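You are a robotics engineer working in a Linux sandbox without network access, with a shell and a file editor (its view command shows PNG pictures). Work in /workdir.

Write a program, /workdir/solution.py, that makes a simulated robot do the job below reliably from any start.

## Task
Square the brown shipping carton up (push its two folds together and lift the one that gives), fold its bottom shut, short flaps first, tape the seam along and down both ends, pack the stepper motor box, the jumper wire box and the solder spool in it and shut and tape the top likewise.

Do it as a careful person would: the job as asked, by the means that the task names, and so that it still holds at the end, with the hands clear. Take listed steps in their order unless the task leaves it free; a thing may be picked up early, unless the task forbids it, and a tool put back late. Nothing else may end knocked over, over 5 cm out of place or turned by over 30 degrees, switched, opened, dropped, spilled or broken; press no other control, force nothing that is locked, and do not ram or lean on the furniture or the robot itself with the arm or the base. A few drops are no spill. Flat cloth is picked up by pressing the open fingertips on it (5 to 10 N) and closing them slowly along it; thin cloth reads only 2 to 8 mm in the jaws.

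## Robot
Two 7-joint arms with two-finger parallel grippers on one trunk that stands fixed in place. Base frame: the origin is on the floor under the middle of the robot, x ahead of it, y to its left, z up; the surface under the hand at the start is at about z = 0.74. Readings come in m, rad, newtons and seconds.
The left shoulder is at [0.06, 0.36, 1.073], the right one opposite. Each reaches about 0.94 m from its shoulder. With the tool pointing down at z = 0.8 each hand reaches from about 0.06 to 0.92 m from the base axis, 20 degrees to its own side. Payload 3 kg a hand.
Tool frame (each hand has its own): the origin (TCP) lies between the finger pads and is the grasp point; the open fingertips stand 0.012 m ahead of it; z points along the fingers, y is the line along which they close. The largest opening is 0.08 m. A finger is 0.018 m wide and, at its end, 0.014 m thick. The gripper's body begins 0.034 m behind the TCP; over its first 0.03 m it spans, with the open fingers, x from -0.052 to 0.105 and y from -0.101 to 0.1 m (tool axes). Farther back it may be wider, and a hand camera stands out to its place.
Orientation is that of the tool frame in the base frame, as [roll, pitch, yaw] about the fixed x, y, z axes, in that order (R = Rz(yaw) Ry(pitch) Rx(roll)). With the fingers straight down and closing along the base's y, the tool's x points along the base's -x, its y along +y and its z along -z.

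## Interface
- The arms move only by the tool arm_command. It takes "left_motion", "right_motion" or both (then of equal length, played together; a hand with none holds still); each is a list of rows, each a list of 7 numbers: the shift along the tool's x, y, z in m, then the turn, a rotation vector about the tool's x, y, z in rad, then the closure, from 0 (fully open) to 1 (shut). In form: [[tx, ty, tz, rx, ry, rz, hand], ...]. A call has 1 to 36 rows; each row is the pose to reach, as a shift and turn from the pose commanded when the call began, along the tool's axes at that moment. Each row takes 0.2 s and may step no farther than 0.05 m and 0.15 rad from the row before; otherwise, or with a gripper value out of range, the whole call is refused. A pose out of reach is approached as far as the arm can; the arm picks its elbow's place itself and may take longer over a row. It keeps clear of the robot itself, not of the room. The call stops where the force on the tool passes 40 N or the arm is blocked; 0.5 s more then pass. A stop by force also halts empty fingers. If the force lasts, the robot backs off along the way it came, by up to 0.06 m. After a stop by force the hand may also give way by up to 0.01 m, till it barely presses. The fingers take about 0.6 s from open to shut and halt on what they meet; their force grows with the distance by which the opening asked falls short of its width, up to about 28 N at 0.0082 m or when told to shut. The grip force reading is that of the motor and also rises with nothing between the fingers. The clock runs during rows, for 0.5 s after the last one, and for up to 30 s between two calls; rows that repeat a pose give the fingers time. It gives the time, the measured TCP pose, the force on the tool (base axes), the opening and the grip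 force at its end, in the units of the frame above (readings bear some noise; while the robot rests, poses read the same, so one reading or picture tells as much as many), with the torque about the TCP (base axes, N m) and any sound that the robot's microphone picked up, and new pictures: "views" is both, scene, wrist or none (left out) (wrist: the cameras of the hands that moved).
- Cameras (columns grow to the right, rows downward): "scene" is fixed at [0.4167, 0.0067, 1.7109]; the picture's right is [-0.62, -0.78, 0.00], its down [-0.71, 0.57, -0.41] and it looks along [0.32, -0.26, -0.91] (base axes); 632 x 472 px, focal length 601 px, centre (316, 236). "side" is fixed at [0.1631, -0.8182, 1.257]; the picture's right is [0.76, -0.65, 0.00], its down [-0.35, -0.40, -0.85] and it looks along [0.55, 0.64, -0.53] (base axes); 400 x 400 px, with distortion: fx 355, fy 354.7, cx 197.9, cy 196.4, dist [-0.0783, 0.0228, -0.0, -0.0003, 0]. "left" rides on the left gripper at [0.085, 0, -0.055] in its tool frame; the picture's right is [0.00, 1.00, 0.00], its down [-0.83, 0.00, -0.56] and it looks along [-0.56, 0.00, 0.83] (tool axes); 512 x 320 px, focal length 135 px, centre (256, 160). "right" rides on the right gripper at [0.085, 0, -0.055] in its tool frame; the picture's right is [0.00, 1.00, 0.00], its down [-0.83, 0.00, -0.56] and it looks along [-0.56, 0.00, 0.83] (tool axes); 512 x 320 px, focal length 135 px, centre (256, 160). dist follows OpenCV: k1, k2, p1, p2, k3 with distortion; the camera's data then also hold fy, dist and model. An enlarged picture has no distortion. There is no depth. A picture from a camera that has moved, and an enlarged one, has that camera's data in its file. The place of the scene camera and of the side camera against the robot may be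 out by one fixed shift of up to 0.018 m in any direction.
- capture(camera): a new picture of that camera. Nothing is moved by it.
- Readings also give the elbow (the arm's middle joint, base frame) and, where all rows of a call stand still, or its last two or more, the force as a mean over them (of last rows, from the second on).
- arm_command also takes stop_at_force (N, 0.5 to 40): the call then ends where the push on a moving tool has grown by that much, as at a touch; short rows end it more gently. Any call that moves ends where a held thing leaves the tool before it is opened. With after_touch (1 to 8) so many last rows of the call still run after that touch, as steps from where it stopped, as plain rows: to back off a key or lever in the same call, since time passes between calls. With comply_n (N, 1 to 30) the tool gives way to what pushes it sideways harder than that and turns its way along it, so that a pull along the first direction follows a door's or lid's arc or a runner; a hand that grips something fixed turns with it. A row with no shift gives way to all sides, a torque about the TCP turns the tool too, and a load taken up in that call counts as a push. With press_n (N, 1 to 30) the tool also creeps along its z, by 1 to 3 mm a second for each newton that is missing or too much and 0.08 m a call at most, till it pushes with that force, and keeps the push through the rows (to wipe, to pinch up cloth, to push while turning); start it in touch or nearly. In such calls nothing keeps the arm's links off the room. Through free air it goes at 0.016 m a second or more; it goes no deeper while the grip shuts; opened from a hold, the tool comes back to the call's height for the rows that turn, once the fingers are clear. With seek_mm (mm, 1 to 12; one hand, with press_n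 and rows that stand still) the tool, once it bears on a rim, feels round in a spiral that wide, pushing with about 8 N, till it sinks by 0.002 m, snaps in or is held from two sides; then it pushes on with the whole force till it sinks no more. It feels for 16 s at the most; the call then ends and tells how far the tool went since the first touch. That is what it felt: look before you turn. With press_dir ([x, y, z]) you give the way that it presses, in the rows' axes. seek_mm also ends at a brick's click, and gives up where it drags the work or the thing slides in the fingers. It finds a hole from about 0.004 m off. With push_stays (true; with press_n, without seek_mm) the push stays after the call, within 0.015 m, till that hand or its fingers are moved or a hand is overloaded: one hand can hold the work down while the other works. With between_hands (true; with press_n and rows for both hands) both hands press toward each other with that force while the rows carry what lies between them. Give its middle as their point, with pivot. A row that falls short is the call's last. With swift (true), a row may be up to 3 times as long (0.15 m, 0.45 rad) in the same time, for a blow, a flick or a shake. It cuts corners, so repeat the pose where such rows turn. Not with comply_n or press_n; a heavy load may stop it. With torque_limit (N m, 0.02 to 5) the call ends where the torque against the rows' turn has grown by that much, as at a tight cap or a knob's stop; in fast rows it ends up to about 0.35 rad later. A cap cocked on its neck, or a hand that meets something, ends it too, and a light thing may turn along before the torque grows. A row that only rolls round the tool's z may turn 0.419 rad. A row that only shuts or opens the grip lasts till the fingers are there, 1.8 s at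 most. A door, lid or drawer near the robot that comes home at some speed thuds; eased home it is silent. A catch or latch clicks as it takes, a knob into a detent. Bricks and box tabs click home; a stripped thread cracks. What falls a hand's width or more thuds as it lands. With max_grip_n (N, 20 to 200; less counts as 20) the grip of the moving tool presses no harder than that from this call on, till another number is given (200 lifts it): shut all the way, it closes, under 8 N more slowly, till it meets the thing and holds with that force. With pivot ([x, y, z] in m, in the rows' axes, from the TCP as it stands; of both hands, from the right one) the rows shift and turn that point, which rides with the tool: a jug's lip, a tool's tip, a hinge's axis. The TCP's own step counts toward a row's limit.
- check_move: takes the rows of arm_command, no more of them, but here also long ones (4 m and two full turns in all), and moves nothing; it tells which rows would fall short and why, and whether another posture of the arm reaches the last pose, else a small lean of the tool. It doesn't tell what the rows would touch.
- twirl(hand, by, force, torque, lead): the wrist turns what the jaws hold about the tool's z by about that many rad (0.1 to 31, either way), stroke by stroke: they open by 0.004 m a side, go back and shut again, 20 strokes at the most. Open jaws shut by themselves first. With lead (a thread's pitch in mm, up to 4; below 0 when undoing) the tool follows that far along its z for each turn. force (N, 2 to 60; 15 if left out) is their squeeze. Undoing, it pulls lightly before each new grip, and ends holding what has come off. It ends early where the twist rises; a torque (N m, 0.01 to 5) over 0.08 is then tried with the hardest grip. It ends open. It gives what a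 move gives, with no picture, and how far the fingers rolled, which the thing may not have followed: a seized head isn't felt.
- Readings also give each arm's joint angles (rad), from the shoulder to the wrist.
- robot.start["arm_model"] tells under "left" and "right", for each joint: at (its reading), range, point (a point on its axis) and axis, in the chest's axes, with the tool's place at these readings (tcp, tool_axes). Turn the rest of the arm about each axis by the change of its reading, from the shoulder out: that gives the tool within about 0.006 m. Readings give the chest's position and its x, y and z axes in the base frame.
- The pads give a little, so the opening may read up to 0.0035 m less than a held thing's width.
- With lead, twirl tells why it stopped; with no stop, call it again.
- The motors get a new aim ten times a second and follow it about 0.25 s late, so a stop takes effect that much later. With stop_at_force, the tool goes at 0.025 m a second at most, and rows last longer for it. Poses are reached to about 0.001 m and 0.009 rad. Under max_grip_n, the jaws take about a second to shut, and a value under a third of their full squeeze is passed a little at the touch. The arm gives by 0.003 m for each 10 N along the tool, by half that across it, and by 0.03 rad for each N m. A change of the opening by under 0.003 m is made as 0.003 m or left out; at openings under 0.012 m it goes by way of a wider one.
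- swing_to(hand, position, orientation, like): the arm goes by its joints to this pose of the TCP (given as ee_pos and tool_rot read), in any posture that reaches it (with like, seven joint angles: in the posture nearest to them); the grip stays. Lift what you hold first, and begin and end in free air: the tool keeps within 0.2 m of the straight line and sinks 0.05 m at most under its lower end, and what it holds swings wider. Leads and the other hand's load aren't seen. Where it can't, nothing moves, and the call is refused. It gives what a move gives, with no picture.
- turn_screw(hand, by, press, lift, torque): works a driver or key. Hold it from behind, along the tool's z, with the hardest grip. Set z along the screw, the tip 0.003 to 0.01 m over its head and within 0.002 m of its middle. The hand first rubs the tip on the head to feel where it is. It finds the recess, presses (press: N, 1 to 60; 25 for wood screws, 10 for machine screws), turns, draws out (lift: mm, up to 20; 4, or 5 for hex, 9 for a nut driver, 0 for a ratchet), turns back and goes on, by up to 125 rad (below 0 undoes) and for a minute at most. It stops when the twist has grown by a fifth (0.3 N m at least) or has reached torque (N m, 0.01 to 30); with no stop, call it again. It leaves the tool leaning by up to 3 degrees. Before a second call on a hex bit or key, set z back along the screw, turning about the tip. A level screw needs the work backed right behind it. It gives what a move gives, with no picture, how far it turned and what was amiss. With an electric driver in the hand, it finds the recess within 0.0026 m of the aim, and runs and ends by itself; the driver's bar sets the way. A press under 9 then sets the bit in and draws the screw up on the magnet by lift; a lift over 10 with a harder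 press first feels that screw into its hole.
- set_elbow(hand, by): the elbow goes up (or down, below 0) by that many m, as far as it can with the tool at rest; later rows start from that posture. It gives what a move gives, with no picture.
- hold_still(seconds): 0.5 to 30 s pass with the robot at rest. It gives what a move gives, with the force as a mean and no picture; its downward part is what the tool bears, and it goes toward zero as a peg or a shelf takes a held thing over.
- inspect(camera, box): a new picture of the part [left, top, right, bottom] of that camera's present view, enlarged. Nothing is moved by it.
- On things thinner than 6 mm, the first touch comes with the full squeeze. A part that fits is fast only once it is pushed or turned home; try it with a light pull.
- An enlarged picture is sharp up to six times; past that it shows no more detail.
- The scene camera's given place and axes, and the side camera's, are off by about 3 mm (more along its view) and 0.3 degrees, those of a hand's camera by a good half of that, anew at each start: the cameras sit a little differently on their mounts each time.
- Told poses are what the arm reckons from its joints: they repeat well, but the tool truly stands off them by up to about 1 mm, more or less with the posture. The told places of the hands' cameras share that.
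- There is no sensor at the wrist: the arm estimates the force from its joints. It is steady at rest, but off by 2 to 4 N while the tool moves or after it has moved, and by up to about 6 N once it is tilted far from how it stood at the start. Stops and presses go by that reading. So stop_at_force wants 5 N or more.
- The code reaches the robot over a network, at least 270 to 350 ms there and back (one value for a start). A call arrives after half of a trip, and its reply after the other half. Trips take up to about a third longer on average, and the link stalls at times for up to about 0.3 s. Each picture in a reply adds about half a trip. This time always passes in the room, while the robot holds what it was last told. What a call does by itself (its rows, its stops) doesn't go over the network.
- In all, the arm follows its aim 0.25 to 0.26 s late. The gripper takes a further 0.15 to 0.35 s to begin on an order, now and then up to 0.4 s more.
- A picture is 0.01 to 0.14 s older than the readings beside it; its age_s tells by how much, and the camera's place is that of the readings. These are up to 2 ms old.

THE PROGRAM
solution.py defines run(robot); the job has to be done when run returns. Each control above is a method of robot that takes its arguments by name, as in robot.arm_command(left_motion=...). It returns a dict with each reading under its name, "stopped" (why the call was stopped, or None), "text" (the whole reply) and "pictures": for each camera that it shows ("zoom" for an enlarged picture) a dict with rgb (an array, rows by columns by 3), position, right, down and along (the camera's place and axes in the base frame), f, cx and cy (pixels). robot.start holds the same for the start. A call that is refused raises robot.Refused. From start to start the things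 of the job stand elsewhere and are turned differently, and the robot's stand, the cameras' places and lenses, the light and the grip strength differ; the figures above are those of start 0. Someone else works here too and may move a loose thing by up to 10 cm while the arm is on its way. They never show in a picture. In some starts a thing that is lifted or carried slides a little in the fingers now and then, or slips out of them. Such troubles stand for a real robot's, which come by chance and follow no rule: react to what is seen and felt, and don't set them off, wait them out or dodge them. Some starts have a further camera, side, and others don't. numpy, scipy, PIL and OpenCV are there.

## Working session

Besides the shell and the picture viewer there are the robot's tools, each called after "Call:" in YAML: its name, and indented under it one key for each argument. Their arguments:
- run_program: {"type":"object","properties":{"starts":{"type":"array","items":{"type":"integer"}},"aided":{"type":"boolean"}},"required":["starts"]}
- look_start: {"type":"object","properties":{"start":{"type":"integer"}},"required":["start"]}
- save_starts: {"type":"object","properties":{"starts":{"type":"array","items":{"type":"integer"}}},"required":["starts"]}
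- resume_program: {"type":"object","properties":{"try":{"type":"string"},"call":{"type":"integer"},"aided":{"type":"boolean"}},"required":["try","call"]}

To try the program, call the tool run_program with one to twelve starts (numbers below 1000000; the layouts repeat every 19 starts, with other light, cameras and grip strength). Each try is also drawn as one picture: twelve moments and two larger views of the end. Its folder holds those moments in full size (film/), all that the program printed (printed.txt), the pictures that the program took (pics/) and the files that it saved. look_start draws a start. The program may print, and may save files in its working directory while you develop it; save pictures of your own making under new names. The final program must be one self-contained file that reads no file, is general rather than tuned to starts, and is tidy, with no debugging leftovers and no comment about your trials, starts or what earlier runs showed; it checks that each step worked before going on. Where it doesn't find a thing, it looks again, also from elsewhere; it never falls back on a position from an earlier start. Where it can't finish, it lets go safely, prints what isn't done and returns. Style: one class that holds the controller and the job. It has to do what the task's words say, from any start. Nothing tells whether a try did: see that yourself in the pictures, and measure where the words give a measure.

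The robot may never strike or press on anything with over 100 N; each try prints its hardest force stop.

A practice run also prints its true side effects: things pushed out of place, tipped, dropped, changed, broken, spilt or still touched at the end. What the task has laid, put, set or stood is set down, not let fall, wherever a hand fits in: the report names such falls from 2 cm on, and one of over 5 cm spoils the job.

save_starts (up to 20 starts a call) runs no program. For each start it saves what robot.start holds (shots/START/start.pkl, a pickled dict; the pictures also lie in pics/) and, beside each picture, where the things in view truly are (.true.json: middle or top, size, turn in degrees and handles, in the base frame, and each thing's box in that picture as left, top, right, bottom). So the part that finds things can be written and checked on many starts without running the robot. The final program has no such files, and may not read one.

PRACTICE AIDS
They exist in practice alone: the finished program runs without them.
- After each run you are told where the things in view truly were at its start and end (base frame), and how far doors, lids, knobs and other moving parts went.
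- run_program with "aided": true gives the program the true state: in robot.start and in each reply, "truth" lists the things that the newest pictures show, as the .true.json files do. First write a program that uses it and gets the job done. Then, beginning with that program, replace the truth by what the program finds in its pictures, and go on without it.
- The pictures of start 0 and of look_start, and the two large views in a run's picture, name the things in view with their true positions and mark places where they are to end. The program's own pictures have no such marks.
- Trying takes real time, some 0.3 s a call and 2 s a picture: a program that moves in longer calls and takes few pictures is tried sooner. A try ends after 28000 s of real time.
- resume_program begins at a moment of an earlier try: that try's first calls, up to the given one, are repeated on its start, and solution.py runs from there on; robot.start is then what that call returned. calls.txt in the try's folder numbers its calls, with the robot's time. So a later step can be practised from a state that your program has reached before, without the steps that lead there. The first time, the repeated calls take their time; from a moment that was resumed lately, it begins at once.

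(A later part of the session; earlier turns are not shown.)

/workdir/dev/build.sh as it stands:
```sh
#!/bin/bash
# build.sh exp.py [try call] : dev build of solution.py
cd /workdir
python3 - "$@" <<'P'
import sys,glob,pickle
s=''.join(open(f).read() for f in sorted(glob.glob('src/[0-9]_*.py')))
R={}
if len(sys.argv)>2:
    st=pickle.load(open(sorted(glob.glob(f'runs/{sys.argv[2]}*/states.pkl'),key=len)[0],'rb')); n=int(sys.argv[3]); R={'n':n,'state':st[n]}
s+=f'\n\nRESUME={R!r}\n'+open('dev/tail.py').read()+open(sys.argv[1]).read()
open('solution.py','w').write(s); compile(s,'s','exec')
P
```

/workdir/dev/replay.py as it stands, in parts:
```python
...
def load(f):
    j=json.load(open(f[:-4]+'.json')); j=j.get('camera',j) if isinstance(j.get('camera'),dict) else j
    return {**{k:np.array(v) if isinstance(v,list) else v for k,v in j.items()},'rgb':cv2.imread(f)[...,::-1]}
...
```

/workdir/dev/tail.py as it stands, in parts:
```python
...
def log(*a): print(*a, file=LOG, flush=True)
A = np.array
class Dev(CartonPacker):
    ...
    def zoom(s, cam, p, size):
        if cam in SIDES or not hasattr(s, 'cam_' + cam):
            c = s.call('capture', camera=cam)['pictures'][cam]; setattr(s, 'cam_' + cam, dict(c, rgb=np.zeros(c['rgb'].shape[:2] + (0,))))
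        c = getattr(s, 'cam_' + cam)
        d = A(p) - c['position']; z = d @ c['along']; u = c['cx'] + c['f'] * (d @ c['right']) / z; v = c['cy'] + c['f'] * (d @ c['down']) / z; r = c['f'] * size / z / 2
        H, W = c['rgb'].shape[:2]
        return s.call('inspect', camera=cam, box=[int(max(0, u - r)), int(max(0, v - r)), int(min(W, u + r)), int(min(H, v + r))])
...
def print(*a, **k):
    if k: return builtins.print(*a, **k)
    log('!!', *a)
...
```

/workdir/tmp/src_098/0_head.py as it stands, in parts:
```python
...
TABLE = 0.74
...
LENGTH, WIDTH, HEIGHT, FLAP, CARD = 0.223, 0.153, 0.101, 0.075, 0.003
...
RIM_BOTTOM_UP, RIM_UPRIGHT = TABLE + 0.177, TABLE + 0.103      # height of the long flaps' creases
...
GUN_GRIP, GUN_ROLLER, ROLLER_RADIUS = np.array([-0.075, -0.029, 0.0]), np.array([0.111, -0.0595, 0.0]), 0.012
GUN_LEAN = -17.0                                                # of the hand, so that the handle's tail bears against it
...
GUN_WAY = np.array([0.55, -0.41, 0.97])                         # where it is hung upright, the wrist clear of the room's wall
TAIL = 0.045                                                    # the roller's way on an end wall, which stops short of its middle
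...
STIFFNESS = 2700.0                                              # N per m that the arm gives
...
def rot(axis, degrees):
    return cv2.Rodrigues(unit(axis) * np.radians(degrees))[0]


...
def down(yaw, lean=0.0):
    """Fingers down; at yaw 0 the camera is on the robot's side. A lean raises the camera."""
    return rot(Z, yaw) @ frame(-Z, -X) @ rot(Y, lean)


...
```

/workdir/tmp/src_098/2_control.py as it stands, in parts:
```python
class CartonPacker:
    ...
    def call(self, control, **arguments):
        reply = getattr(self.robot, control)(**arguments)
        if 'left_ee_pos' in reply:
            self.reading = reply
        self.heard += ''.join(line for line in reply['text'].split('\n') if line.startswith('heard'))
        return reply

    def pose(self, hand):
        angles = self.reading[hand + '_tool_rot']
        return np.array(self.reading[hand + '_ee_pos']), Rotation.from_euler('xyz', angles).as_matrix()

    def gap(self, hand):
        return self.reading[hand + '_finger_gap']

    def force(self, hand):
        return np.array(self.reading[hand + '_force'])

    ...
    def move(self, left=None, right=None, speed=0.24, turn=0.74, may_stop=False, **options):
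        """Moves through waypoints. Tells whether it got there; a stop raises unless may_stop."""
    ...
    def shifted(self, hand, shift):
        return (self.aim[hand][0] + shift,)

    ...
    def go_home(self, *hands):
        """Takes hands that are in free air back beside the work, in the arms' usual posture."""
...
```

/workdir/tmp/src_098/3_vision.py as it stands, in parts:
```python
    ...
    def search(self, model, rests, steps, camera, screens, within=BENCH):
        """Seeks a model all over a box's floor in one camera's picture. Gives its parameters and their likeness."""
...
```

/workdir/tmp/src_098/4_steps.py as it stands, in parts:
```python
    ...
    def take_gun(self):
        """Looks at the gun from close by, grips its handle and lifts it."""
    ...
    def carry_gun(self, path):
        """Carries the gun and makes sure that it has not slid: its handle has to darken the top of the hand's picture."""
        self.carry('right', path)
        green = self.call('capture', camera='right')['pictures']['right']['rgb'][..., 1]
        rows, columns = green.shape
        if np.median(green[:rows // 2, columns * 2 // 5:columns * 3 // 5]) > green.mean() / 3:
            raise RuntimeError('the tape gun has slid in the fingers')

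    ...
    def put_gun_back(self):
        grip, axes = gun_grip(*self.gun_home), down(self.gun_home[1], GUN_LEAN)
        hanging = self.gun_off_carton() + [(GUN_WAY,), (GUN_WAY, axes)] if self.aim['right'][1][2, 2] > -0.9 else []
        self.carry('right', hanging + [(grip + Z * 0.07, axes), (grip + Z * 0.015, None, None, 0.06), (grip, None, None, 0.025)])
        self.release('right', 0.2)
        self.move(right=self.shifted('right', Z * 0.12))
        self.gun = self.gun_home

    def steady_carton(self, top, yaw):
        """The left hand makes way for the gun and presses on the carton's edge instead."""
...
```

View /workdir/runs/098_start92/film.png

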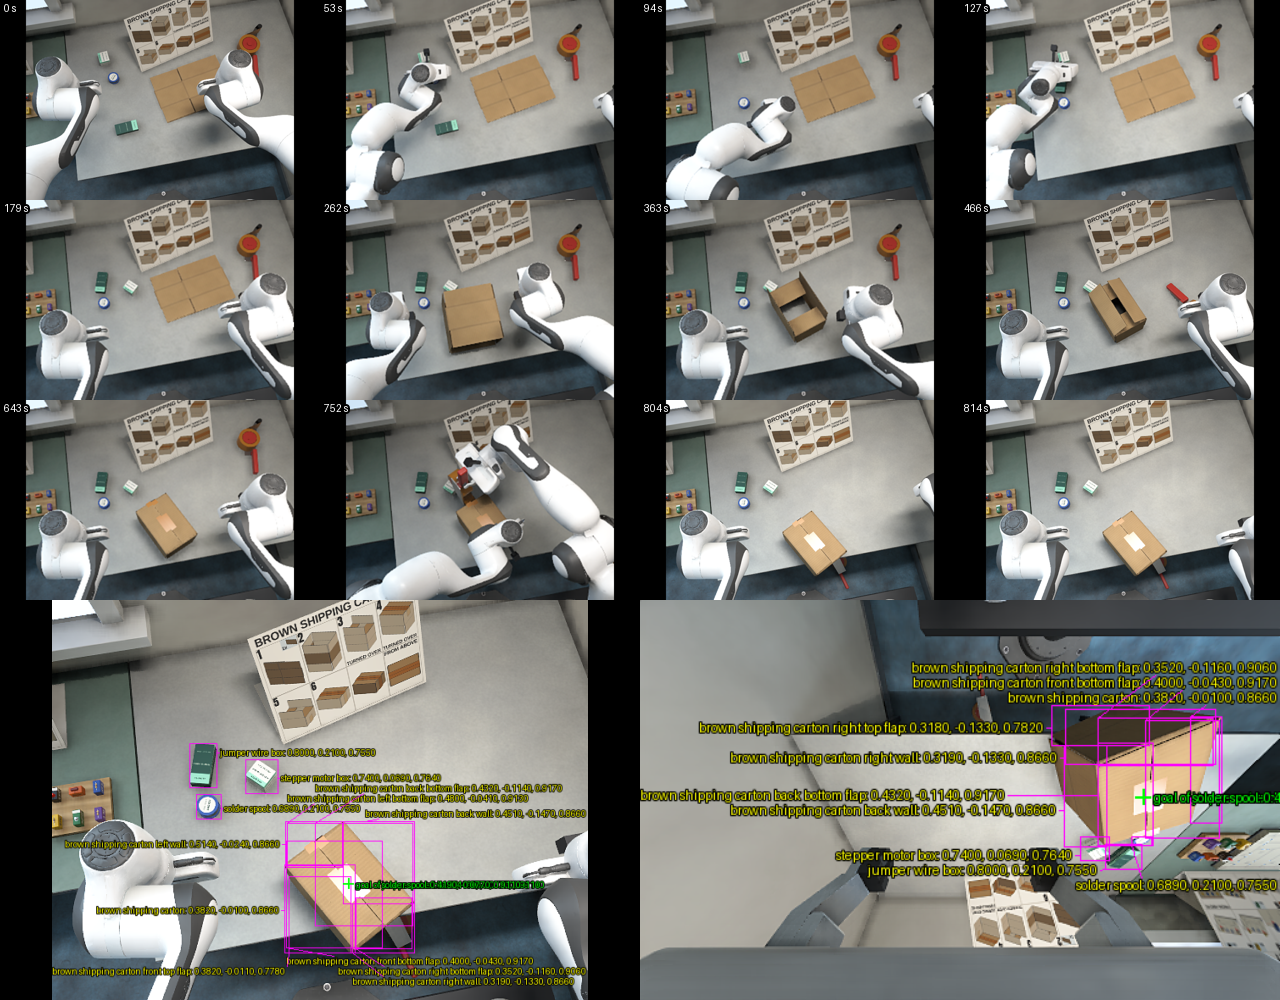

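```bash
cd /workdir; python3 - <<'P'
import glob,re
for d in sorted(glob.glob('runs/08[0149]_*')+glob.glob('runs/098_*')):
    try: L=open(d+'/log.txt',errors='ignore').read().split('\n')
    except: continue
    out=[]
    for i,l in enumerate(L):
        if 'carry_gun' in l and i+2<len(L) and ' roll ' in ' '.join(L[i+2:i+4]) and 'carry_gun' not in L[i+2]:
            f0=eval(re.search(r'F(\[.*?\])',l)[1]); g0=re.search(r'gap([\d.]+)',l); s=f'g{g0[1] if g0 else ""}'
            for m in L[i+2:i+9]:
                if ' roll ' not in m: continue
                f=eval(re.search(r'F(\[.*?\])',m)[1]); g=re.search(r'gap([\d.]+)',m)
                s+=f" {f[0]-f0[0]}/{g[1] if g else ''}{'r'*m.count('rip')}"
                if 'rip' in m: break
            out.append(s)
    print(d[5:],' | '.join(out))
P
head -c 1500 runs/098_start92/calls.txt | tail -c 600; ls runs/098_start92 | grep -v "^m"
```

```text
080_start40 
080_start41 
080_start43 
080_start44 
080_start45 
080_start46 
080_start47 
080_start50 
080_start51 
080_start52 
081_start39 
081_start45 
081_start51 
081_start53 
081_start54 
081_start55 
081_start56 
081_start57 
084_start31 g22.1 8/23.5r | g22.1 6/23.8r
084_start32 g22.0 9/23.2r | g22.0 7/23.2r
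084_start33 g21.8 7/23.4r
084_start34 
084_start42 g22.1 7/23.5r | g22.1 5/23.8r
084_start48 g22.1 2/24.2r | g22.1 4/24.2rr
084_start49 g22.1 9/23.5r | g22.1 6/23.5r
084_start51 g22.0 7/23.2r | g22.0 7/23.2r
084_start54 g22.0 6/23.5r | g22.0 3/23.5r
084_start56 g22.0 6/23.7r | g22.0 5/23.8r
089_start33 g21.8 6/23.4r
089_start34 g21.9 3/23.6r | g21.9 7/23.6rr
089_start35 g22.0 8/23.4r | g22.0 7/23.8r
089_start58 g22.0 5/24.1r | g22.0 5/24.1r
089_start59 g22.0 6/23.9r | g22.0 8/23.9r
089_start60 g22.1 6/23.1r | g22.1 3/23.5r
089_start65 g22.0 5/23.9r | g22.0 4/24.0r
089_start66 g22.1 6/23.2r | g22.1 5/23.2r
089_start70 g22.0 4/23.8r | g22.0 4/23.8r
089_start73 
098_start33 g21.8 7/23.4r | g21.8 7/23.4rr
098_start73 g22.0 7/23.3r | g22.0 7/23.5r
098_start77 g22.1 5/23.9r | g22.1 4/24.2rr
098_start78 g21.8 1/21.8 | g21.8 6/23.7rr
098_start79 g22.1 4/23.5rr | g22.1 4/23.5rr
098_start82 g22.0 5/23.4r | g22.0 7/23.8r
098_start84 g22.0 5/23.8rr | g22.0 5/23.9rr
098_start85 g21.9 6/23.7r | g21.9 5/23.7rr
098_start89 g22.0 6/23.5r | g22.0 6/23.4r
098_start92 g22.0 3/24.1 -1/22.0 3/24.8 -1/22.0 2/25.6 -2/22.0 | g22.0 4/24.1 -1/22.0 3/24.8 0/22.0 3/25.6r | g22.0 4/24.5 -1/22.0 2/24.8 -1/22.0 4/25.9 -1/22.0 | g22.0 3/24.1 -2/22.0 3/24.8r
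pect
49 80.2 s inspect
50 88.1 s arm_command
51 88.4 s inspect
52 90.5 s arm_command
53 93.0 s arm_command
54 94.2 s arm_command
55 98.7 s arm_command
56 100.8 s arm_command
57 102.3 s arm_command
58 104.5 s arm_command
59 106.6 s arm_command
60 112.0 s swing_to
61 113.4 s swing_to
62 113.8 s inspect
63 114.3 s inspect
64 115.1 s inspect
65 115.8 s inspect
66 116.4 s inspect
67 117.1 s inspect
68 117.7 s inspect
69 118.3 s inspect
70 118.9 s inspect
71 126.8 s arm_command
72 127.1 s inspect
73 133.8 s arm_command
74 135.9 s arm_command
75 139.7 s swing_to
76 141.0 s swing_to
77 141.3 s inspectcalls.txt
film
film.png
log.txt
pics
printed.txt
solution.py
states.pkl
```

```bash
cd /workdir; cat > dev/w1.py <<'P'
def gunrel(b, tag=''):
    o = b.call('hold_still', seconds=0.6); F = b.force('right'); Tq = A(o['right_wrist_torque'])
    b.call('capture', camera='right'); t = b.T['red tape gun']; p, ax = b.pose('right'); G = ax @ down(0, GUN_LEAN).T
    h = (A(t['handles'][0]) - p) @ G; c = (A(t['centre']) - p) @ G; d = c - h
    log('  ', tag, 'F', (F @ rot(Z, b.carton[1])).round(1), 'T', (Tq @ ax).round(2), 'gap%.1f' % (b.gap('right') * 1e3), 'grip', o['right_grasp_force'], 'h', (h * 1e3).round(), 'c', (c * 1e3).round(), 'q4 %.2f' % o['right_joint angles'][3], b.heard, 'n', t['n'] - b.n); b.heard = ''
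def main(b):
    centre, yaw = b.carton; rim = RIM_BOTTOM_UP; top = centre + Z * (rim - TABLE + CARD / 2)
    end, radius, gun = (LENGTH + CARD) / 2, ROLLER_RADIUS, partial(gun_pose, top, yaw); wall = end + radius
    def roll(*poses, speed=0.03): b.move(right=[gun(*p) for p in poses], speed=speed, turn=0.25)
    gunrel(b, 'free')
    roll((wall, -TAIL, 0)); gunrel(b, 0)
    for w in (3, 6, 10, 15, 20, 25, 30):
        roll((wall, -TAIL, 0, -w)); gunrel(b, w)
    for w in (25, 15, 5, 0, -5):
        roll((wall, -TAIL, 0, -w)); gunrel(b, w)
P
dev/build.sh dev/w1.py 098_start92 255; sed -n 250,258p runs/098_start92/calls.txt; python3 - <<'P'
import pickle,glob
import numpy as np
R=[]
for d in sorted(glob.glob('/workdir/shots/*'),key=lambda d:int(d.split('/')[-1]))[:24]:
    s=pickle.load(open(d+'/start.pkl','rb')); print(d.split('/')[-1],s['chest position'],s['chest axes'][0],end=' | ')
P
```

```text
250 418.9 s arm_command
251 420.7 s arm_command
252 427.1 s arm_command
253 427.4 s capture
254 430.9 s arm_command
255 431.3 s capture
256 434.3 s arm_command
257 436.5 s arm_command
258 439.3 s arm_command
0 [0.0001, 0.0, 1.0729] [1.0, 0.0004, 0.0] | 1 [0.0, -0.0001, 1.073] [1.0, 0.0004, 0.0] | 2 [-0.0001, -0.0002, 1.073] [1.0, 0.0004, 0.0] | 3 [0.0, -0.0002, 1.0731] [1.0, 0.0004, 0.0] | 4 [-0.0, 0.0001, 1.0731] [1.0, 0.0004, 0.0] | 5 [0.0001, -0.0, 1.0729] [1.0, 0.0004, 0.0] | 6 [0.0001, 0.0, 1.073] [1.0, 0.0004, 0.0] | 7 [-0.0001, -0.0002, 1.073] [1.0, 0.0004, 0.0] | 8 [0.0, -0.0001, 1.0731] [1.0, 0.0004, 0.0] | 9 [-0.0001, -0.0002, 1.0731] [1.0, 0.0004, 0.0] | 10 [0.0, 0.0001, 1.0729] [1.0, 0.0004, 0.0] | 11 [0.0, -0.0, 1.0731] [1.0, 0.0004, 0.0] | 12 [-0.0, -0.0001, 1.0731] [1.0, 0.0004, 0.0] | 13 [0.0, 0.0001, 1.0731] [1.0, 0.0004, 0.0] | 14 [-0.0, 0.0, 1.0728] [1.0, 0.0004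, 0.0] | 15 [-0.0, 0.0001, 1.0731] [1.0, 0.0, 0.0] | 16 [0.0002, 0.0, 1.073] [1.0, 0.0004, 0.0] | 17 [-0.0003, -0.0001, 1.0729] [1.0, 0.0004, 0.0] | 18 [-0.0, 0.0, 1.0728] [1.0, 0.0004, 0.0] | 19 [0.0002, -0.0002, 1.0728] [1.0, 0.0004, 0.0] | 200 [-0.0, -0.0001, 1.0731] [1.0, 0.0004, 0.0] | 201 [0.0001, -0.0, 1.0728] [1.0, 0.0004, 0.0] | 202 [-0.0, -0.0, 1.0729] [1.0, 0.0004, 0.0] | 203 [-0.0001, -0.0, 1.0727] [1.0, 0.0004, 0.0] | 
```

Call:
resume_program:
  try: "098_start92"
  call: 255
  aided: true

```text
start 92: the program ran to its end; ended at 477 s after 41 calls; force stops 0; side effects: spares carton back bottom is still touched; spares carton front bottom is still touched; spares gun is still touched; picture: runs/099_start92/film.png
truly, at the start (base frame, m): brown shipping carton middle [0.681, -0.16, 0.742], turned -80.0 degrees; stepper motor box middle [0.925, 0.18, 0.764], turned 6.0 degrees; brown shipping carton inside top [0.637, -0.168, 0.818], turned -80.0 degrees; jumper wire box middle [0.548, 0.119, 0.755], turned -176.0 degrees; solder spool middle [0.813, 0.147, 0.755], turned 143.0 degrees; brown shipping carton back bottom flap middle [0.62, -0.324, 0.751], turned to 0.0 degrees (shut 90.0, open 0.0); brown shipping carton right bottom flap middle [0.63, -0.357, 0.744], turned to -0.0 degrees (shut 90.0, open 0.0); brown shipping carton front bottom flap middle [0.594, -0.176, 0.742], turned to 0.0 degrees (shut 90.0, open 0.0); brown shipping carton back wall middle [0.708, -0.308, 0.751], turned to 178.0 degrees (shut 90.0, open 0.0); brown shipping carton left bottom flap middle [0.591, -0.141, 0.748], turned to 0.0 degrees (shut 90.0, open 0.0); brown shipping carton left wall middle [0.675, -0.126, 0.748], turned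 to 2.0 degrees (shut 90.0, open 0.0); brown shipping carton back top flap middle [0.795, -0.292, 0.751], turned to 0.0 degrees (shut 90.0, open 0.0); brown shipping carton front top flap middle [0.769, -0.145, 0.742], turned to 0.0 degrees (shut 90.0, open 0.0); brown shipping carton left top flap middle [0.758, -0.111, 0.748], turned to 0.0 degrees (shut 90.0, open 0.0); purple resistor block middle [0.712, 0.468, 0.765], turned -90.0 degrees; blue resistor block middle [0.782, 0.468, 0.765], turned -90.0 degrees
truly, at the end (base frame, m): brown shipping carton middle [0.554, 0.039, 0.866], turned -159.0 degrees; stepper motor box middle [0.74, 0.069, 0.764], turned 45.0 degrees; brown shipping carton inside top [0.582, -0.033, 0.911], turned -159.0 degrees; jumper wire box middle [0.8, 0.21, 0.755], turned 75.0 degrees; solder spool middle [0.689, 0.21, 0.755], turned 162.0 degrees; brown shipping carton right bottom flap middle [0.51, -0.062, 0.906], turned to 100.5 degrees (shut 90.0, open 0.0); brown shipping carton right wall middle [0.475, -0.075, 0.866], turned to 87.4 degrees (shut 90.0, open 0.0); red tape gun middle [0.749, 0.026, 1.002], turned -17.0 degrees; brown shipping carton back bottom flap middle [0.59, -0.071, 0.917], turned to 90.4 degrees (shut 90.0, open 0.0); brown shipping carton front bottom flap middle [0.568, 0.003, 0.917], turned to 90.4 degrees (shut 90.0, open 0.0); brown shipping carton back wall middle [0.604, -0.107, 0.866], turned to 92.6 degrees (shut 90.0, open 0.0); brown shipping carton right top flap middle [0.475, -0.075, 0.782], turned to -0.0 degrees (shut 90.0, open 0.0); brown shipping carton left bottom flap middle [0.647, -0.006, 0.912], turned to 92.2 degrees (shut 90.0, open 0.0); brown shipping carton back top flap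 middle [0.604, -0.106, 0.778], turned to 0.9 degrees (shut 90.0, open 0.0); brown shipping carton front top flap middle [0.554, 0.038, 0.778], turned to 0.6 degrees (shut 90.0, open 0.0); brown shipping carton left wall middle [0.683, 0.007, 0.866], turned to 87.4 degrees (shut 90.0, open 0.0)
truly, parts that move: brown shipping carton back bottom flap turns from 90 (shut) to 0 (open) degrees: 0 at the start, 0 to 90.5 on the way, 90.4 at the end; brown shipping carton right bottom flap turns from 90 (shut) to 0 (open) degrees: -0 at the start, -0 to 168.1 on the way, 100.5 at the end; brown shipping carton front bottom flap turns from 90 (shut) to 0 (open) degrees: 0 at the start, 0 to 90.4 on the way, 90.4 at the end; brown shipping carton back wall turns from 90 (shut) to 0 (open) degrees: 178 at the start, 49 to 178 on the way, 92.6 at the end; brown shipping carton left bottom flap turns from 90 (shut) to 0 (open) degrees: 0 at the start, 0 to 149.6 on the way, 92.2 at the end; brown shipping carton left wall turns from 90 (shut) to 0 (open) degrees: 2 at the start, 2 to 131 on the way, 87.4 at the end; brown shipping carton back top flap turns from 90 (shut) to 0 (open) degrees: 0 at the start, 0 to 1.1 on the way, 0.9 at the end; brown shipping carton front top flap turns from 90 (shut) to 0 (open) degrees: 0 at the start, 0 to 0.9 on the way, 0.6 at the end
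```

```bash
cd /workdir; grep -av "^#" runs/099*/log.txt | cut -c1-200
```

```text
   free F [ 0.1 -0.  -4.9] T [-0.04 -0.15 -0.13] gap22.0 grip 20.2 h [-47.  -0.   2.] c [46. 18.  0.] q4 0.90  n 0
   0 F [ 1.9 -1.4 -4. ] T [ 0.01  0.03 -0.34] gap22.0 grip 19.9 h [-47.  -0.   1.] c [46. 18.  1.] q4 1.07  n 0
   3 F [ 3.9 -0.7 -4. ] T [-0.06 -0.02 -0.59] gap22.7 grip 20.0 h [-47.  -2.   1.] c [46. 19.  1.] q4 1.05  n 0
   6 F [ 3.8 -1.  -4. ] T [-0.15 -0.27 -0.69] gap23.4 grip 19.6 h [-45.  -4.   1.] c [46. 21.  1.] q4 1.02  n 0
   10 F [ 3.2 -0.1 -2.8] T [-0.33 -0.43 -0.65] gap25.2 grip 20.1 h [-45.  -7.   1.] c [45. 25.  1.] q4 0.97 heard: rip n 0
   15 F [ 3.5 -0.4 -3.8] T [-0.44 -0.27 -0.88] gap27.0 grip 20.0 h [-43. -10.   0.] c [44. 28.  1.] q4 0.92  n 0
   20 F [ 3.5 -0.4 -2.5] T [-0.48 -0.38 -0.81] gap29.2 grip 20.8 h [-42. -14.   0.] c [42. 32.  1.] q4 0.85  n 0
   25 F [ 5.  -0.9 -4.7] T [-0.42 -0.18 -0.8 ] gap31.7 grip 20.5 h [-39. -16.  -0.] c [40. 36.  2.] q4 0.79  n 0
   30 F [ 5.3 -1.  -3.4] T [-0.4  -0.28 -1.04] gap34.6 grip 19.8 h [-36. -18.  -2.] c [38. 40.  3.] q4 0.69  n 0
   25 F [ 2.4  0.4 -3.5] T [-0.17 -0.39 -0.58] gap32.4 grip 19.9 h [-37. -16.  -1.] c [42. 38.  3.] q4 0.78  n 0
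   15 F [ 1.8 -0.6 -4.9] T [-0.2  -0.16 -0.54] gap27.4 grip 20.1 h [-35.  -9.  -1.] c [50. 31.  6.] q4 0.91  n 0
   5 F [ 1.  -0.9 -3.6] T [-0.18 -0.12 -0.43] gap23.4 grip 20.2 h [-35.  -2.  -0.] c [57. 22.  7.] q4 1.01  n 0
   0 F [ 0.8 -0.3 -3.6] T [-0.04 -0.21 -0.2 ] gap22.0 grip 20.3 h [-34.  -0.  -0.] c [59. 18.  7.] q4 1.07  n 0
   -5 F [-0.9 -0.6 -3.6] T [ 0.04 -0.14  0.06] gap22.0 grip 20.0 h [-34.  -1.   0.] c [58. 17.  7.] q4 1.12 heard: snap n 0
```

```bash
cd /workdir; python3 - <<'P'
s=open('dev/w1.py').read().split("    gunrel(b, 'free')")[0]
open('dev/w0.py','w').write(s)
open('dev/w2.py','w').write(s+'''
    def again():
        b.put_gun_back(); b.take_gun(); b.carry_gun([(GUN_WAY,), (GUN_WAY, gun(0, 0, 0)[1]), gun(0.05, 0.03, 0, aside=-0.2)]); b.carry_gun([gun(wall + 0.018, 0.03, 12)]); b.heard = ''
    for k, tilt in enumerate((16, 8, 0)):
        if k: again()
        log('  tilt', tilt); roll((wall + 0.012, -TAIL, tilt)); gunrel(b, 'free')
        roll((wall, -TAIL, tilt))
        for w in (3, 5, 7):
            roll((wall, -TAIL, tilt, -w)); gunrel(b, w)
        for h, w in ((-0.036, 8), (-0.026, 9), (-0.016, 10), (-0.008, 11)):
            roll((wall, h, tilt, -w)); gunrel(b, (h, w))
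        roll((wall + 0.015, -0.008, tilt), speed=0.06); gunrel(b, 'off')
''')
P
dev/build.sh dev/w2.py 098_start92 255
```

```text
(no output)
```

Call:
resume_program:
  try: "098_start92"
  call: 255
  aided: true

```text
start 92: the program ran to its end; ended at 596 s after 110 calls; force stops 0; side effects: spares carton back bottom is still touched; spares carton front bottom is still touched; spares gun is still touched; picture: runs/100_start92/film.png
truly, at the start (base frame, m): brown shipping carton middle [0.681, -0.16, 0.742], turned -80.0 degrees; stepper motor box middle [0.925, 0.18, 0.764], turned 6.0 degrees; brown shipping carton inside top [0.637, -0.168, 0.818], turned -80.0 degrees; jumper wire box middle [0.548, 0.119, 0.755], turned -176.0 degrees; solder spool middle [0.813, 0.147, 0.755], turned 143.0 degrees; brown shipping carton back bottom flap middle [0.62, -0.324, 0.751], turned to 0.0 degrees (shut 90.0, open 0.0); brown shipping carton right bottom flap middle [0.63, -0.357, 0.744], turned to -0.0 degrees (shut 90.0, open 0.0); brown shipping carton front bottom flap middle [0.594, -0.176, 0.742], turned to 0.0 degrees (shut 90.0, open 0.0); brown shipping carton back wall middle [0.708, -0.308, 0.751], turned to 178.0 degrees (shut 90.0, open 0.0); brown shipping carton left bottom flap middle [0.591, -0.141, 0.748], turned to 0.0 degrees (shut 90.0, open 0.0); brown shipping carton left wall middle [0.675, -0.126, 0.748], turned to 2.0 degrees (shut 90.0, open 0.0); brown shipping carton back top flap middle [0.795, -0.292, 0.751], turned to 0.0 degrees (shut 90.0, open 0.0); brown shipping carton front top flap middle [0.769, -0.145, 0.742], turned to 0.0 degrees (shut 90.0, open 0.0); brown shipping carton left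 top flap middle [0.758, -0.111, 0.748], turned to 0.0 degrees (shut 90.0, open 0.0); purple resistor block middle [0.712, 0.468, 0.765], turned -90.0 degrees; blue resistor block middle [0.782, 0.468, 0.765], turned -90.0 degrees
truly, at the end (base frame, m): brown shipping carton middle [0.554, 0.039, 0.866], turned -159.0 degrees; stepper motor box middle [0.74, 0.069, 0.764], turned 45.0 degrees; brown shipping carton inside top [0.582, -0.033, 0.911], turned -159.0 degrees; jumper wire box middle [0.8, 0.21, 0.755], turned 75.0 degrees; solder spool middle [0.689, 0.21, 0.755], turned 162.0 degrees; brown shipping carton right bottom flap middle [0.51, -0.063, 0.906], turned to 100.5 degrees (shut 90.0, open 0.0); brown shipping carton right wall middle [0.475, -0.075, 0.866], turned to 87.4 degrees (shut 90.0, open 0.0); red tape gun middle [0.756, 0.034, 1.045], turned -72.0 degrees; brown shipping carton back bottom flap middle [0.59, -0.071, 0.917], turned to 90.3 degrees (shut 90.0, open 0.0); brown shipping carton front bottom flap middle [0.568, 0.003, 0.917], turned to 90.3 degrees (shut 90.0, open 0.0); brown shipping carton back wall middle [0.604, -0.107, 0.866], turned to 92.6 degrees (shut 90.0, open 0.0); brown shipping carton right top flap middle [0.475, -0.075, 0.782], turned to -0.0 degrees (shut 90.0, open 0.0); brown shipping carton left bottom flap middle [0.647, -0.006, 0.913], turned to 90.0 degrees (shut 90.0, open 0.0); brown shipping carton back top flap middle [0.604, -0.106, 0.778], turned to 0.9 degrees (shut 90.0, open 0.0); brown shipping carton front top flap middle [0.554, 0.038, 0.778], turned to 0.5 degrees (shut 90.0, open 0.0); brown shipping carton left wall middle [0.683, 0.006, 0.866], turned to 87.4 degrees (shut 90.0, open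 0.0)
truly, parts that move: brown shipping carton back bottom flap turns from 90 (shut) to 0 (open) degrees: 0 at the start, 0 to 90.4 on the way, 90.3 at the end; brown shipping carton right bottom flap turns from 90 (shut) to 0 (open) degrees: -0 at the start, -0 to 100.5 on the way, 100.5 at the end; brown shipping carton front bottom flap turns from 90 (shut) to 0 (open) degrees: 0 at the start, 0 to 90.4 on the way, 90.3 at the end; brown shipping carton back wall turns from 90 (shut) to 0 (open) degrees: 178 at the start, 92.6 to 178 on the way, 92.6 at the end; brown shipping carton left bottom flap turns from 90 (shut) to 0 (open) degrees: 0 at the start, 0 to 92.3 on the way, 90 at the end; brown shipping carton left wall turns from 90 (shut) to 0 (open) degrees: 2 at the start, 2 to 87.4 on the way, 87.4 at the end; brown shipping carton back top flap turns from 90 (shut) to 0 (open) degrees: 0 at the start, 0 to 1.3 on the way, 0.9 at the end; brown shipping carton front top flap turns from 90 (shut) to 0 (open) degrees: 0 at the start, 0 to 0.7 on the way, 0.5 at the end
```

```bash
cd /workdir; grep -av "^#\|gunsit\| meas" runs/100*/log.txt | cut -c1-200
```

```text
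  tilt 16
   free F [-0.4 -1.1 -3.6] T [ 0.12 -0.06 -0.2 ] gap22.0 grip 19.8 h [-48.   1.   1.] c [47. 18.  1.] q4 1.45  n 0
   3 F [ 4.8  0.4 -3.8] T [-0.39  0.09 -0.84] gap22.3 grip 20.0 h [-47.  -1.   2.] c [46. 18.  1.] q4 1.50  n 0
   5 F [ 4.9 -0.6 -3.2] T [-0.22  0.03 -0.83] gap23.0 grip 20.2 h [-47.  -2.   1.] c [46. 20.  0.] q4 1.48  n 0
   7 F [ 4.6 -0.9 -2.8] T [-0.27  0.   -0.86] gap23.8 grip 19.4 h [-46.  -4.   2.] c [45. 22.  1.] q4 1.47  n 0
   (-0.036, 8) F [ 4.9 -0.1 -5.9] T [-0.28  0.05 -0.63] gap24.1 grip 20.1 h [-46.  -5.   0.] c [46. 22.  1.] q4 1.46  n 0
   (-0.026, 9) F [ 3.3 -0.6 -5.3] T [-0.27 -0.2  -0.68] gap24.5 grip 20.2 h [-46.  -6.  -0.] c [45. 23.  2.] q4 1.45 heard: rip n 0
   (-0.016, 10) F [ 3.6 -1.  -6.7] T [-0.33 -0.21 -0.53] gap24.8 grip 19.8 h [-45.  -6.   1.] c [44. 24.  2.] q4 1.44  n 0
   (-0.008, 11) F [ 3.3 -2.2 -6.6] T [-0.37 -0.02 -0.61] gap25.2 grip 19.9 h [-45.  -7.  -0.] c [45. 24.  2.] q4 1.43 heard: rip n 0
   off F [-3.1 -1.8 -3.2] T [-0.17 -0.29  0.1 ] gap22.0 grip 20.6 h [-44.   0.   0.] c [50. 17.  2.] q4 1.41  n 0
  tilt 8
   free F [-0.4 -0.3 -1.8] T [ 0.17 -0.41 -0.03] gap22.0 grip 19.8 h [-49.  -0.   1.] c [45. 17. -1.] q4 1.24  n 0
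   3 F [ 2.2 -0.3 -2.3] T [-0.19 -0.4  -0.6 ] gap22.7 grip 19.9 h [-48.  -2.   0.] c [45. 19. -0.] q4 1.30  n 0
   5 F [ 2.5 -0.4 -3.7] T [-0.11 -0.24 -0.69] gap23.0 grip 19.9 h [-48.  -3.   1.] c [45. 21. -0.] q4 1.28  n 0
   7 F [ 3.4 -0.8 -3.7] T [-0.11 -0.18 -0.73] gap23.8 grip 20.3 h [-47.  -5.   0.] c [45. 23. -0.] q4 1.27  n 0
   (-0.036, 8) F [ 2.8 -0.3 -6.3] T [-0.39 -0.04 -0.55] gap24.5 grip 20.1 h [-47.  -6.  -0.] c [44. 23. -0.] q4 1.26  n 0
   (-0.026, 9) F [ 3.  -0.8 -5.4] T [-0.34 -0.14 -0.58] gap24.5 grip 19.7 h [-47.  -6.  -0.] c [44. 24.  1.] q4 1.24 heard: rip n 0
   (-0.016, 10) F [ 2.6 -0.9 -6.1] T [-0.34 -0.02 -0.61] gap24.8 grip 19.5 h [-46.  -7.  -0.] c [43. 24.  1.] q4 1.23 heard: rip n 0
   (-0.008, 11) F [ 3.9 -1.4 -6.7] T [-0.23  0.11 -0.61] gap25.6 grip 19.7 h [-46.  -8.  -0.] c [44. 25.  1.] q4 1.23  n 0
   off F [-1.3 -0.9 -4.3] T [-0.08 -0.33 -0.  ] gap22.0 grip 20.0 h [-44.  -0.   0.] c [49. 17.  1.] q4 1.19  n 0
  tilt 0
   free F [-0.7 -2.1 -2.5] T [ 0.05 -0.28 -0.04] gap22.0 grip 19.7 h [-46.  -0.   1.] c [48. 17. -0.] q4 0.98  n 0
   3 F [ 3.2 -3.  -4.8] T [-0.2  -0.01 -0.73] gap22.7 grip 20.4 h [-46.  -2.   0.] c [48. 19. -0.] q4 1.05  n 0
   5 F [ 3.  -1.4 -5. ] T [-0.33  0.12 -0.79] gap23.0 grip 19.7 h [-45.  -3.   0.] c [47. 21. -1.] q4 1.03  n 0
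   7 F [ 3.5 -0.7 -4.3] T [-0.23 -0.05 -0.96] gap23.8 grip 20.1 h [-45.  -5.   1.] c [47. 22. -0.] q4 1.00  n 0
   (-0.036, 8) F [ 3.3 -1.  -6.7] T [-0.34  0.18 -0.75] gap24.1 grip 20.4 h [-44.  -5.   1.] c [46. 23. -0.] q4 0.99  n 0
   (-0.026, 9) F [ 2.7 -2.1 -6.1] T [-0.45  0.   -0.69] gap24.5 grip 19.5 h [-44.  -6.   1.] c [46. 24. -0.] q4 0.98  n 0
   (-0.016, 10) F [ 3.6 -1.7 -6.3] T [-0.56  0.05 -0.75] gap24.8 grip 19.7 h [-44.  -6.  -0.] c [46. 25. -0.] q4 0.96  n 0
   (-0.008, 11) F [ 4.2 -1.6 -6.1] T [-0.37 -0.13 -0.76] gap25.6 grip 20.1 h [-44.  -7.   0.] c [46. 25.  0.] q4 0.94  n 0
   off F [-0.7 -1.  -3.6] T [-0.02 -0.26 -0.14] gap22.0 grip 20.0 h [-42.   1.   0.] c [52. 17.  2.] q4 0.92  n 0
```

```bash
cd /workdir; python3 - <<'P'
s=open('dev/w0.py').read()
open('dev/w3.py','w').write(s+'''
    roll((wall + 0.012, -TAIL, 16)); gunrel(b, 'free'); weight = b.force('right')[2]
    roll((wall, -TAIL, 16), (wall, -TAIL, 16, -5), (wall, -0.022, 16, -8)); gunrel(b, 'wall')
    roll((wall, -0.015, 16, -9), (wall, -0.004, 16, -4), (end + 0.002, 0.004, 17), (end, radius, 18)); gunrel(b, 'edge')
    roll((end - 0.022, radius, 20), (end - 0.022, radius - 0.002, 20)); gunrel(b, 'top')
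    sh = np.clip((7 + weight - b.force('right')[2]) / STIFFNESS, -0.004, 0.003); log('  shorter', sh)
    gun = partial(gun, shorter=sh)
    roll((end - 0.022, radius - 0.002, 20), speed=0.02); gunrel(b, 'top')
    b.steady_carton(top, yaw)
    xs = [-end, 0.04 - end, 0.03, end - 0.022]
    for x in np.linspace(end - 0.022, -end, 11)[1:]:
        roll((x, np.interp(x, xs, [.007, .007, .008, .01]), np.interp(x, xs, [58, 42, 28, 20])), speed=0.07); gunrel(b, '%.3f' % x)
    roll((-end - 0.008, 0.006, 60), (-wall - 0.004, 0.001, 66), (-wall - 0.004, -0.004, 72)); gunrel(b, 'near')
    roll((-wall, -0.009, 73, 3), (-wall, -0.02, 73, 4)); gunrel(b, 'near20')
    roll((-wall, -TAIL, 73, 6)); gunrel(b, 'near45')
    roll((-wall, -TAIL, 60, 2), (-wall, 0.002 - TAIL, 48, 2)); gunrel(b, 'cut')
    for out, tilt in ((0.006, 38), (0.004, 30), (0.002, 22)):
        roll((-end - out, 0.007 - TAIL, tilt)); h = b.heard; gunrel(b, tilt)
        if 'snap' in h: break
    b.put_gun_back(); b.move(left=b.shifted('left', Z * 0.1)); b.go_home(); b.zoom('scene', top, 0.35)
''')
P
dev/build.sh dev/w3.py 098_start92 255
```

```text
(no output)
```

Call:
resume_program:
  try: "098_start92"
  call: 255
  aided: true

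```text
start 92: the program ran to its end; ended at 546 s after 75 calls; force stops 0; side effects: none; picture: runs/101_start92/film.png
truly, at the start (base frame, m): brown shipping carton middle [0.681, -0.16, 0.742], turned -80.0 degrees; stepper motor box middle [0.925, 0.18, 0.764], turned 6.0 degrees; brown shipping carton inside top [0.637, -0.168, 0.818], turned -80.0 degrees; jumper wire box middle [0.548, 0.119, 0.755], turned -176.0 degrees; solder spool middle [0.813, 0.147, 0.755], turned 143.0 degrees; brown shipping carton back bottom flap middle [0.62, -0.324, 0.751], turned to 0.0 degrees (shut 90.0, open 0.0); brown shipping carton right bottom flap middle [0.63, -0.357, 0.744], turned to -0.0 degrees (shut 90.0, open 0.0); brown shipping carton front bottom flap middle [0.594, -0.176, 0.742], turned to 0.0 degrees (shut 90.0, open 0.0); brown shipping carton back wall middle [0.708, -0.308, 0.751], turned to 178.0 degrees (shut 90.0, open 0.0); brown shipping carton left bottom flap middle [0.591, -0.141, 0.748], turned to 0.0 degrees (shut 90.0, open 0.0); brown shipping carton left wall middle [0.675, -0.126, 0.748], turned to 2.0 degrees (shut 90.0, open 0.0); brown shipping carton back top flap middle [0.795, -0.292, 0.751], turned to 0.0 degrees (shut 90.0, open 0.0); brown shipping carton front top flap middle [0.769, -0.145, 0.742], turned to 0.0 degrees (shut 90.0, open 0.0); brown shipping carton left top flap middle [0.758, -0.111, 0.748], turned to 0.0 degrees (shut 90.0, open 0.0); purple resistor block middle [0.712, 0.468, 0.765], turned -90.0 degrees; blue resistor block middle [0.782, 0.468, 0.765], turned -90.0 degrees
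truly, at the end (base frame, m): brown shipping carton middle [0.554, 0.04, 0.866], turned -158.0 degrees; stepper motor box middle [0.74, 0.069, 0.764], turned 45.0 degrees; brown shipping carton inside top [0.583, -0.031, 0.911], turned -158.0 degrees; jumper wire box middle [0.8, 0.21, 0.755], turned 75.0 degrees; solder spool middle [0.689, 0.21, 0.755], turned 162.0 degrees; brown shipping carton front bottom flap middle [0.569, 0.005, 0.917], turned to 90.3 degrees (shut 90.0, open 0.0); brown shipping carton right bottom flap middle [0.511, -0.061, 0.906], turned to 100.5 degrees (shut 90.0, open 0.0); brown shipping carton right wall middle [0.476, -0.074, 0.866], turned to 87.4 degrees (shut 90.0, open 0.0); brown shipping carton back bottom flap middle [0.591, -0.069, 0.917], turned to 90.2 degrees (shut 90.0, open 0.0); brown shipping carton back wall middle [0.605, -0.105, 0.866], turned to 92.6 degrees (shut 90.0, open 0.0); brown shipping carton left bottom flap middle [0.648, -0.003, 0.913], turned to 90.0 degrees (shut 90.0, open 0.0); brown shipping carton front top flap middle [0.555, 0.039, 0.778], turned to 1.5 degrees (shut 90.0, open 0.0); brown shipping carton right top flap middle [0.476, -0.073, 0.782], turned to -0.0 degrees (shut 90.0, open 0.0); brown shipping carton left wall middle [0.684, 0.009, 0.866], turned to 87.4 degrees (shut 90.0, open 0.0); brown shipping carton back top flap middle [0.605, -0.104, 0.778], turned to 1.3 degrees (shut 90.0, open 0.0); brown shipping carton left top flap middle [0.684, 0.009, 0.782], turned to 0.0 degrees (shut 90.0, open 0.0)
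truly, parts that move: brown shipping carton back bottom flap turns from 90 (shut) to 0 (open) degrees: 0 at the start, 0 to 90.4 on the way, 90.2 at the end; brown shipping carton right bottom flap turns from 90 (shut) to 0 (open) degrees: -0 at the start, -0 to 100.5 on the way, 100.5 at the end; brown shipping carton front bottom flap turns from 90 (shut) to 0 (open) degrees: 0 at the start, 0 to 90.4 on the way, 90.3 at the end; brown shipping carton back wall turns from 90 (shut) to 0 (open) degrees: 178 at the start, 92.6 to 178 on the way, 92.6 at the end; brown shipping carton left bottom flap turns from 90 (shut) to 0 (open) degrees: 0 at the start, 0 to 92.3 on the way, 90 at the end; brown shipping carton left wall turns from 90 (shut) to 0 (open) degrees: 2 at the start, 2 to 87.4 on the way, 87.4 at the end; brown shipping carton back top flap turns from 90 (shut) to 0 (open) degrees: 0 at the start, 0 to 1.6 on the way, 1.3 at the end; brown shipping carton front top flap turns from 90 (shut) to 0 (open) degrees: 0 at the start, 0 to 1.5 on the way, 1.5 at the end
```

```bash
cd /workdir; grep -av "^#\|gunsit\| meas" runs/101*/log.txt | cut -c1-200; ls runs/101*/pics | tail -4
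```

```text
   free F [-1.  -1.2 -3.7] T [ 0.16 -0.13 -0.05] gap22.0 grip 19.8 h [-47.  -0.   2.] c [47. 17.  1.] q4 1.45  n 0
   wall F [ 3.   0.1 -6.8] T [-0.43  0.09 -0.77] gap24.1 grip 19.8 h [-46.  -5.   0.] c [45. 22.  1.] q4 1.45 heard: rip n 0
   edge F [ 2.5 -0.7 -2.2] T [-0.11  0.06 -0.42] gap22.3 grip 20.2 h [-44.  -1.   0.] c [49. 18.  2.] q4 1.58 heard: rip n 0
   top F [ 1.2 -0.7  7.6] T [ 0.03  0.15 -0.49] gap23.0 grip 19.7 h [-45.  -3.   1.] c [48. 20.  1.] q4 1.71  n 0
  shorter -0.0015925925925925925
   top F [ 1.9 -1.4  4.8] T [-0.02  0.11 -0.49] gap23.0 grip 19.6 h [-45.  -3.   1.] c [48. 20.  2.] q4 1.72  n 0
   0.071 F [ 1.9 -0.9  5.8] T [ 0.07  0.24 -0.48] gap23.0 grip 19.7 h [-44.  -2.   1.] c [49. 20.  2.] q4 1.85 heard: rip n 0
   0.050 F [ 1.2 -0.9  5.2] T [-0.07  0.12 -0.57] gap23.0 grip 19.9 h [-44.  -3.   1.] c [48. 21.  2.] q4 1.97 heard: rip n 0
   0.030 F [ 1.6 -1.2  4.6] T [-0.12  0.1  -0.75] gap23.0 grip 20.4 h [-45.  -3.   1.] c [47. 20.  2.] q4 2.09 heard: rip n 0
   0.009 F [ 1.  -0.6  4.4] T [ 0.02  0.1  -0.59] gap23.0 grip 19.4 h [-44.  -2.   1.] c [47. 20.  2.] q4 2.20 heard: rip n 0
   -0.011 F [ 0.3 -0.2  3.3] T [-0.05  0.19 -0.55] gap23.0 grip 20.0 h [-44.  -2.   1.] c [48. 20.  2.] q4 2.30 heard: rip n 0
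   -0.031 F [ 1.6 -2.2  2.3] T [ 0.06  0.31 -0.65] gap23.0 grip 19.9 h [-44.  -3.   0.] c [48. 20.  2.] q4 2.40 heard: rip n 0
   -0.052 F [ 0.  -1.6  1.9] T [-0.13  0.08 -0.58] gap23.0 grip 20.2 h [-44.  -3.   1.] c [47. 21.  2.] q4 2.50 heard: rip n 0
   -0.072 F [-0.  -0.3  1.3] T [ 0.01  0.1  -0.58] gap23.0 grip 20.1 h [-45.  -3.   1.] c [48. 21.  2.] q4 2.60 heard: rip n 0
   -0.093 F [ 0.1 -1.7  0.5] T [ 0.05 -0.05 -0.48] gap22.7 grip 20.2 h [-44.  -2.   1.] c [48. 20.  2.] q4 2.74 heard: rip n 0
   -0.113 F [-0.7 -1.2  0.3] T [-0.02  0.03 -0.57] gap22.7 grip 19.4 h [-45.  -2.   1.] c [48. 20.  1.] q4 2.88 heard: rip n 0
   near F [ 0.8 -0.4 -3.2] T [0.39 0.22 0.13] gap22.3 grip 19.7 h [-45.   1.   0.] c [49. 16.  2.] q4 3.00  n 0
   near20 F [-4.9 -0.4 -2.6] T [ 0.4  -0.05  0.29] gap23.4 grip 20.3 h [-45.   3.  -0.] c [49. 13.  3.] q4 2.98 heard: rip n 0
   near45 F [-5.7 -0.5 -2.5] T [0.45 0.16 0.56] gap24.1 grip 19.6 h [-45.   5.  -1.] c [49. 12.  3.] q4 2.96 heard: rip n 0
   cut F [-1.3 -1.  -4.4] T [ 0.12 -0.09 -0.01] gap24.1 grip 20.1 h [-45.   5.  -1.] c [49. 12.  4.] q4 2.83  n 0
   38 F [-2.2 -1.5 -4.3] T [ 0.04 -0.35  0.06] gap23.8 grip 20.6 h [-45.   4.  -0.] c [50. 12.  4.] q4 2.70  n 0
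   30 F [-3.2 -0.3 -4.1] T [-0.01 -0.33  0.18] gap23.4 grip 20.3 h [-45.   3.  -0.] c [50. 13.  3.] q4 2.60 heard: snap n 0
371_scene.json
371_scene.png
372_zoom.json
372_zoom.png
```

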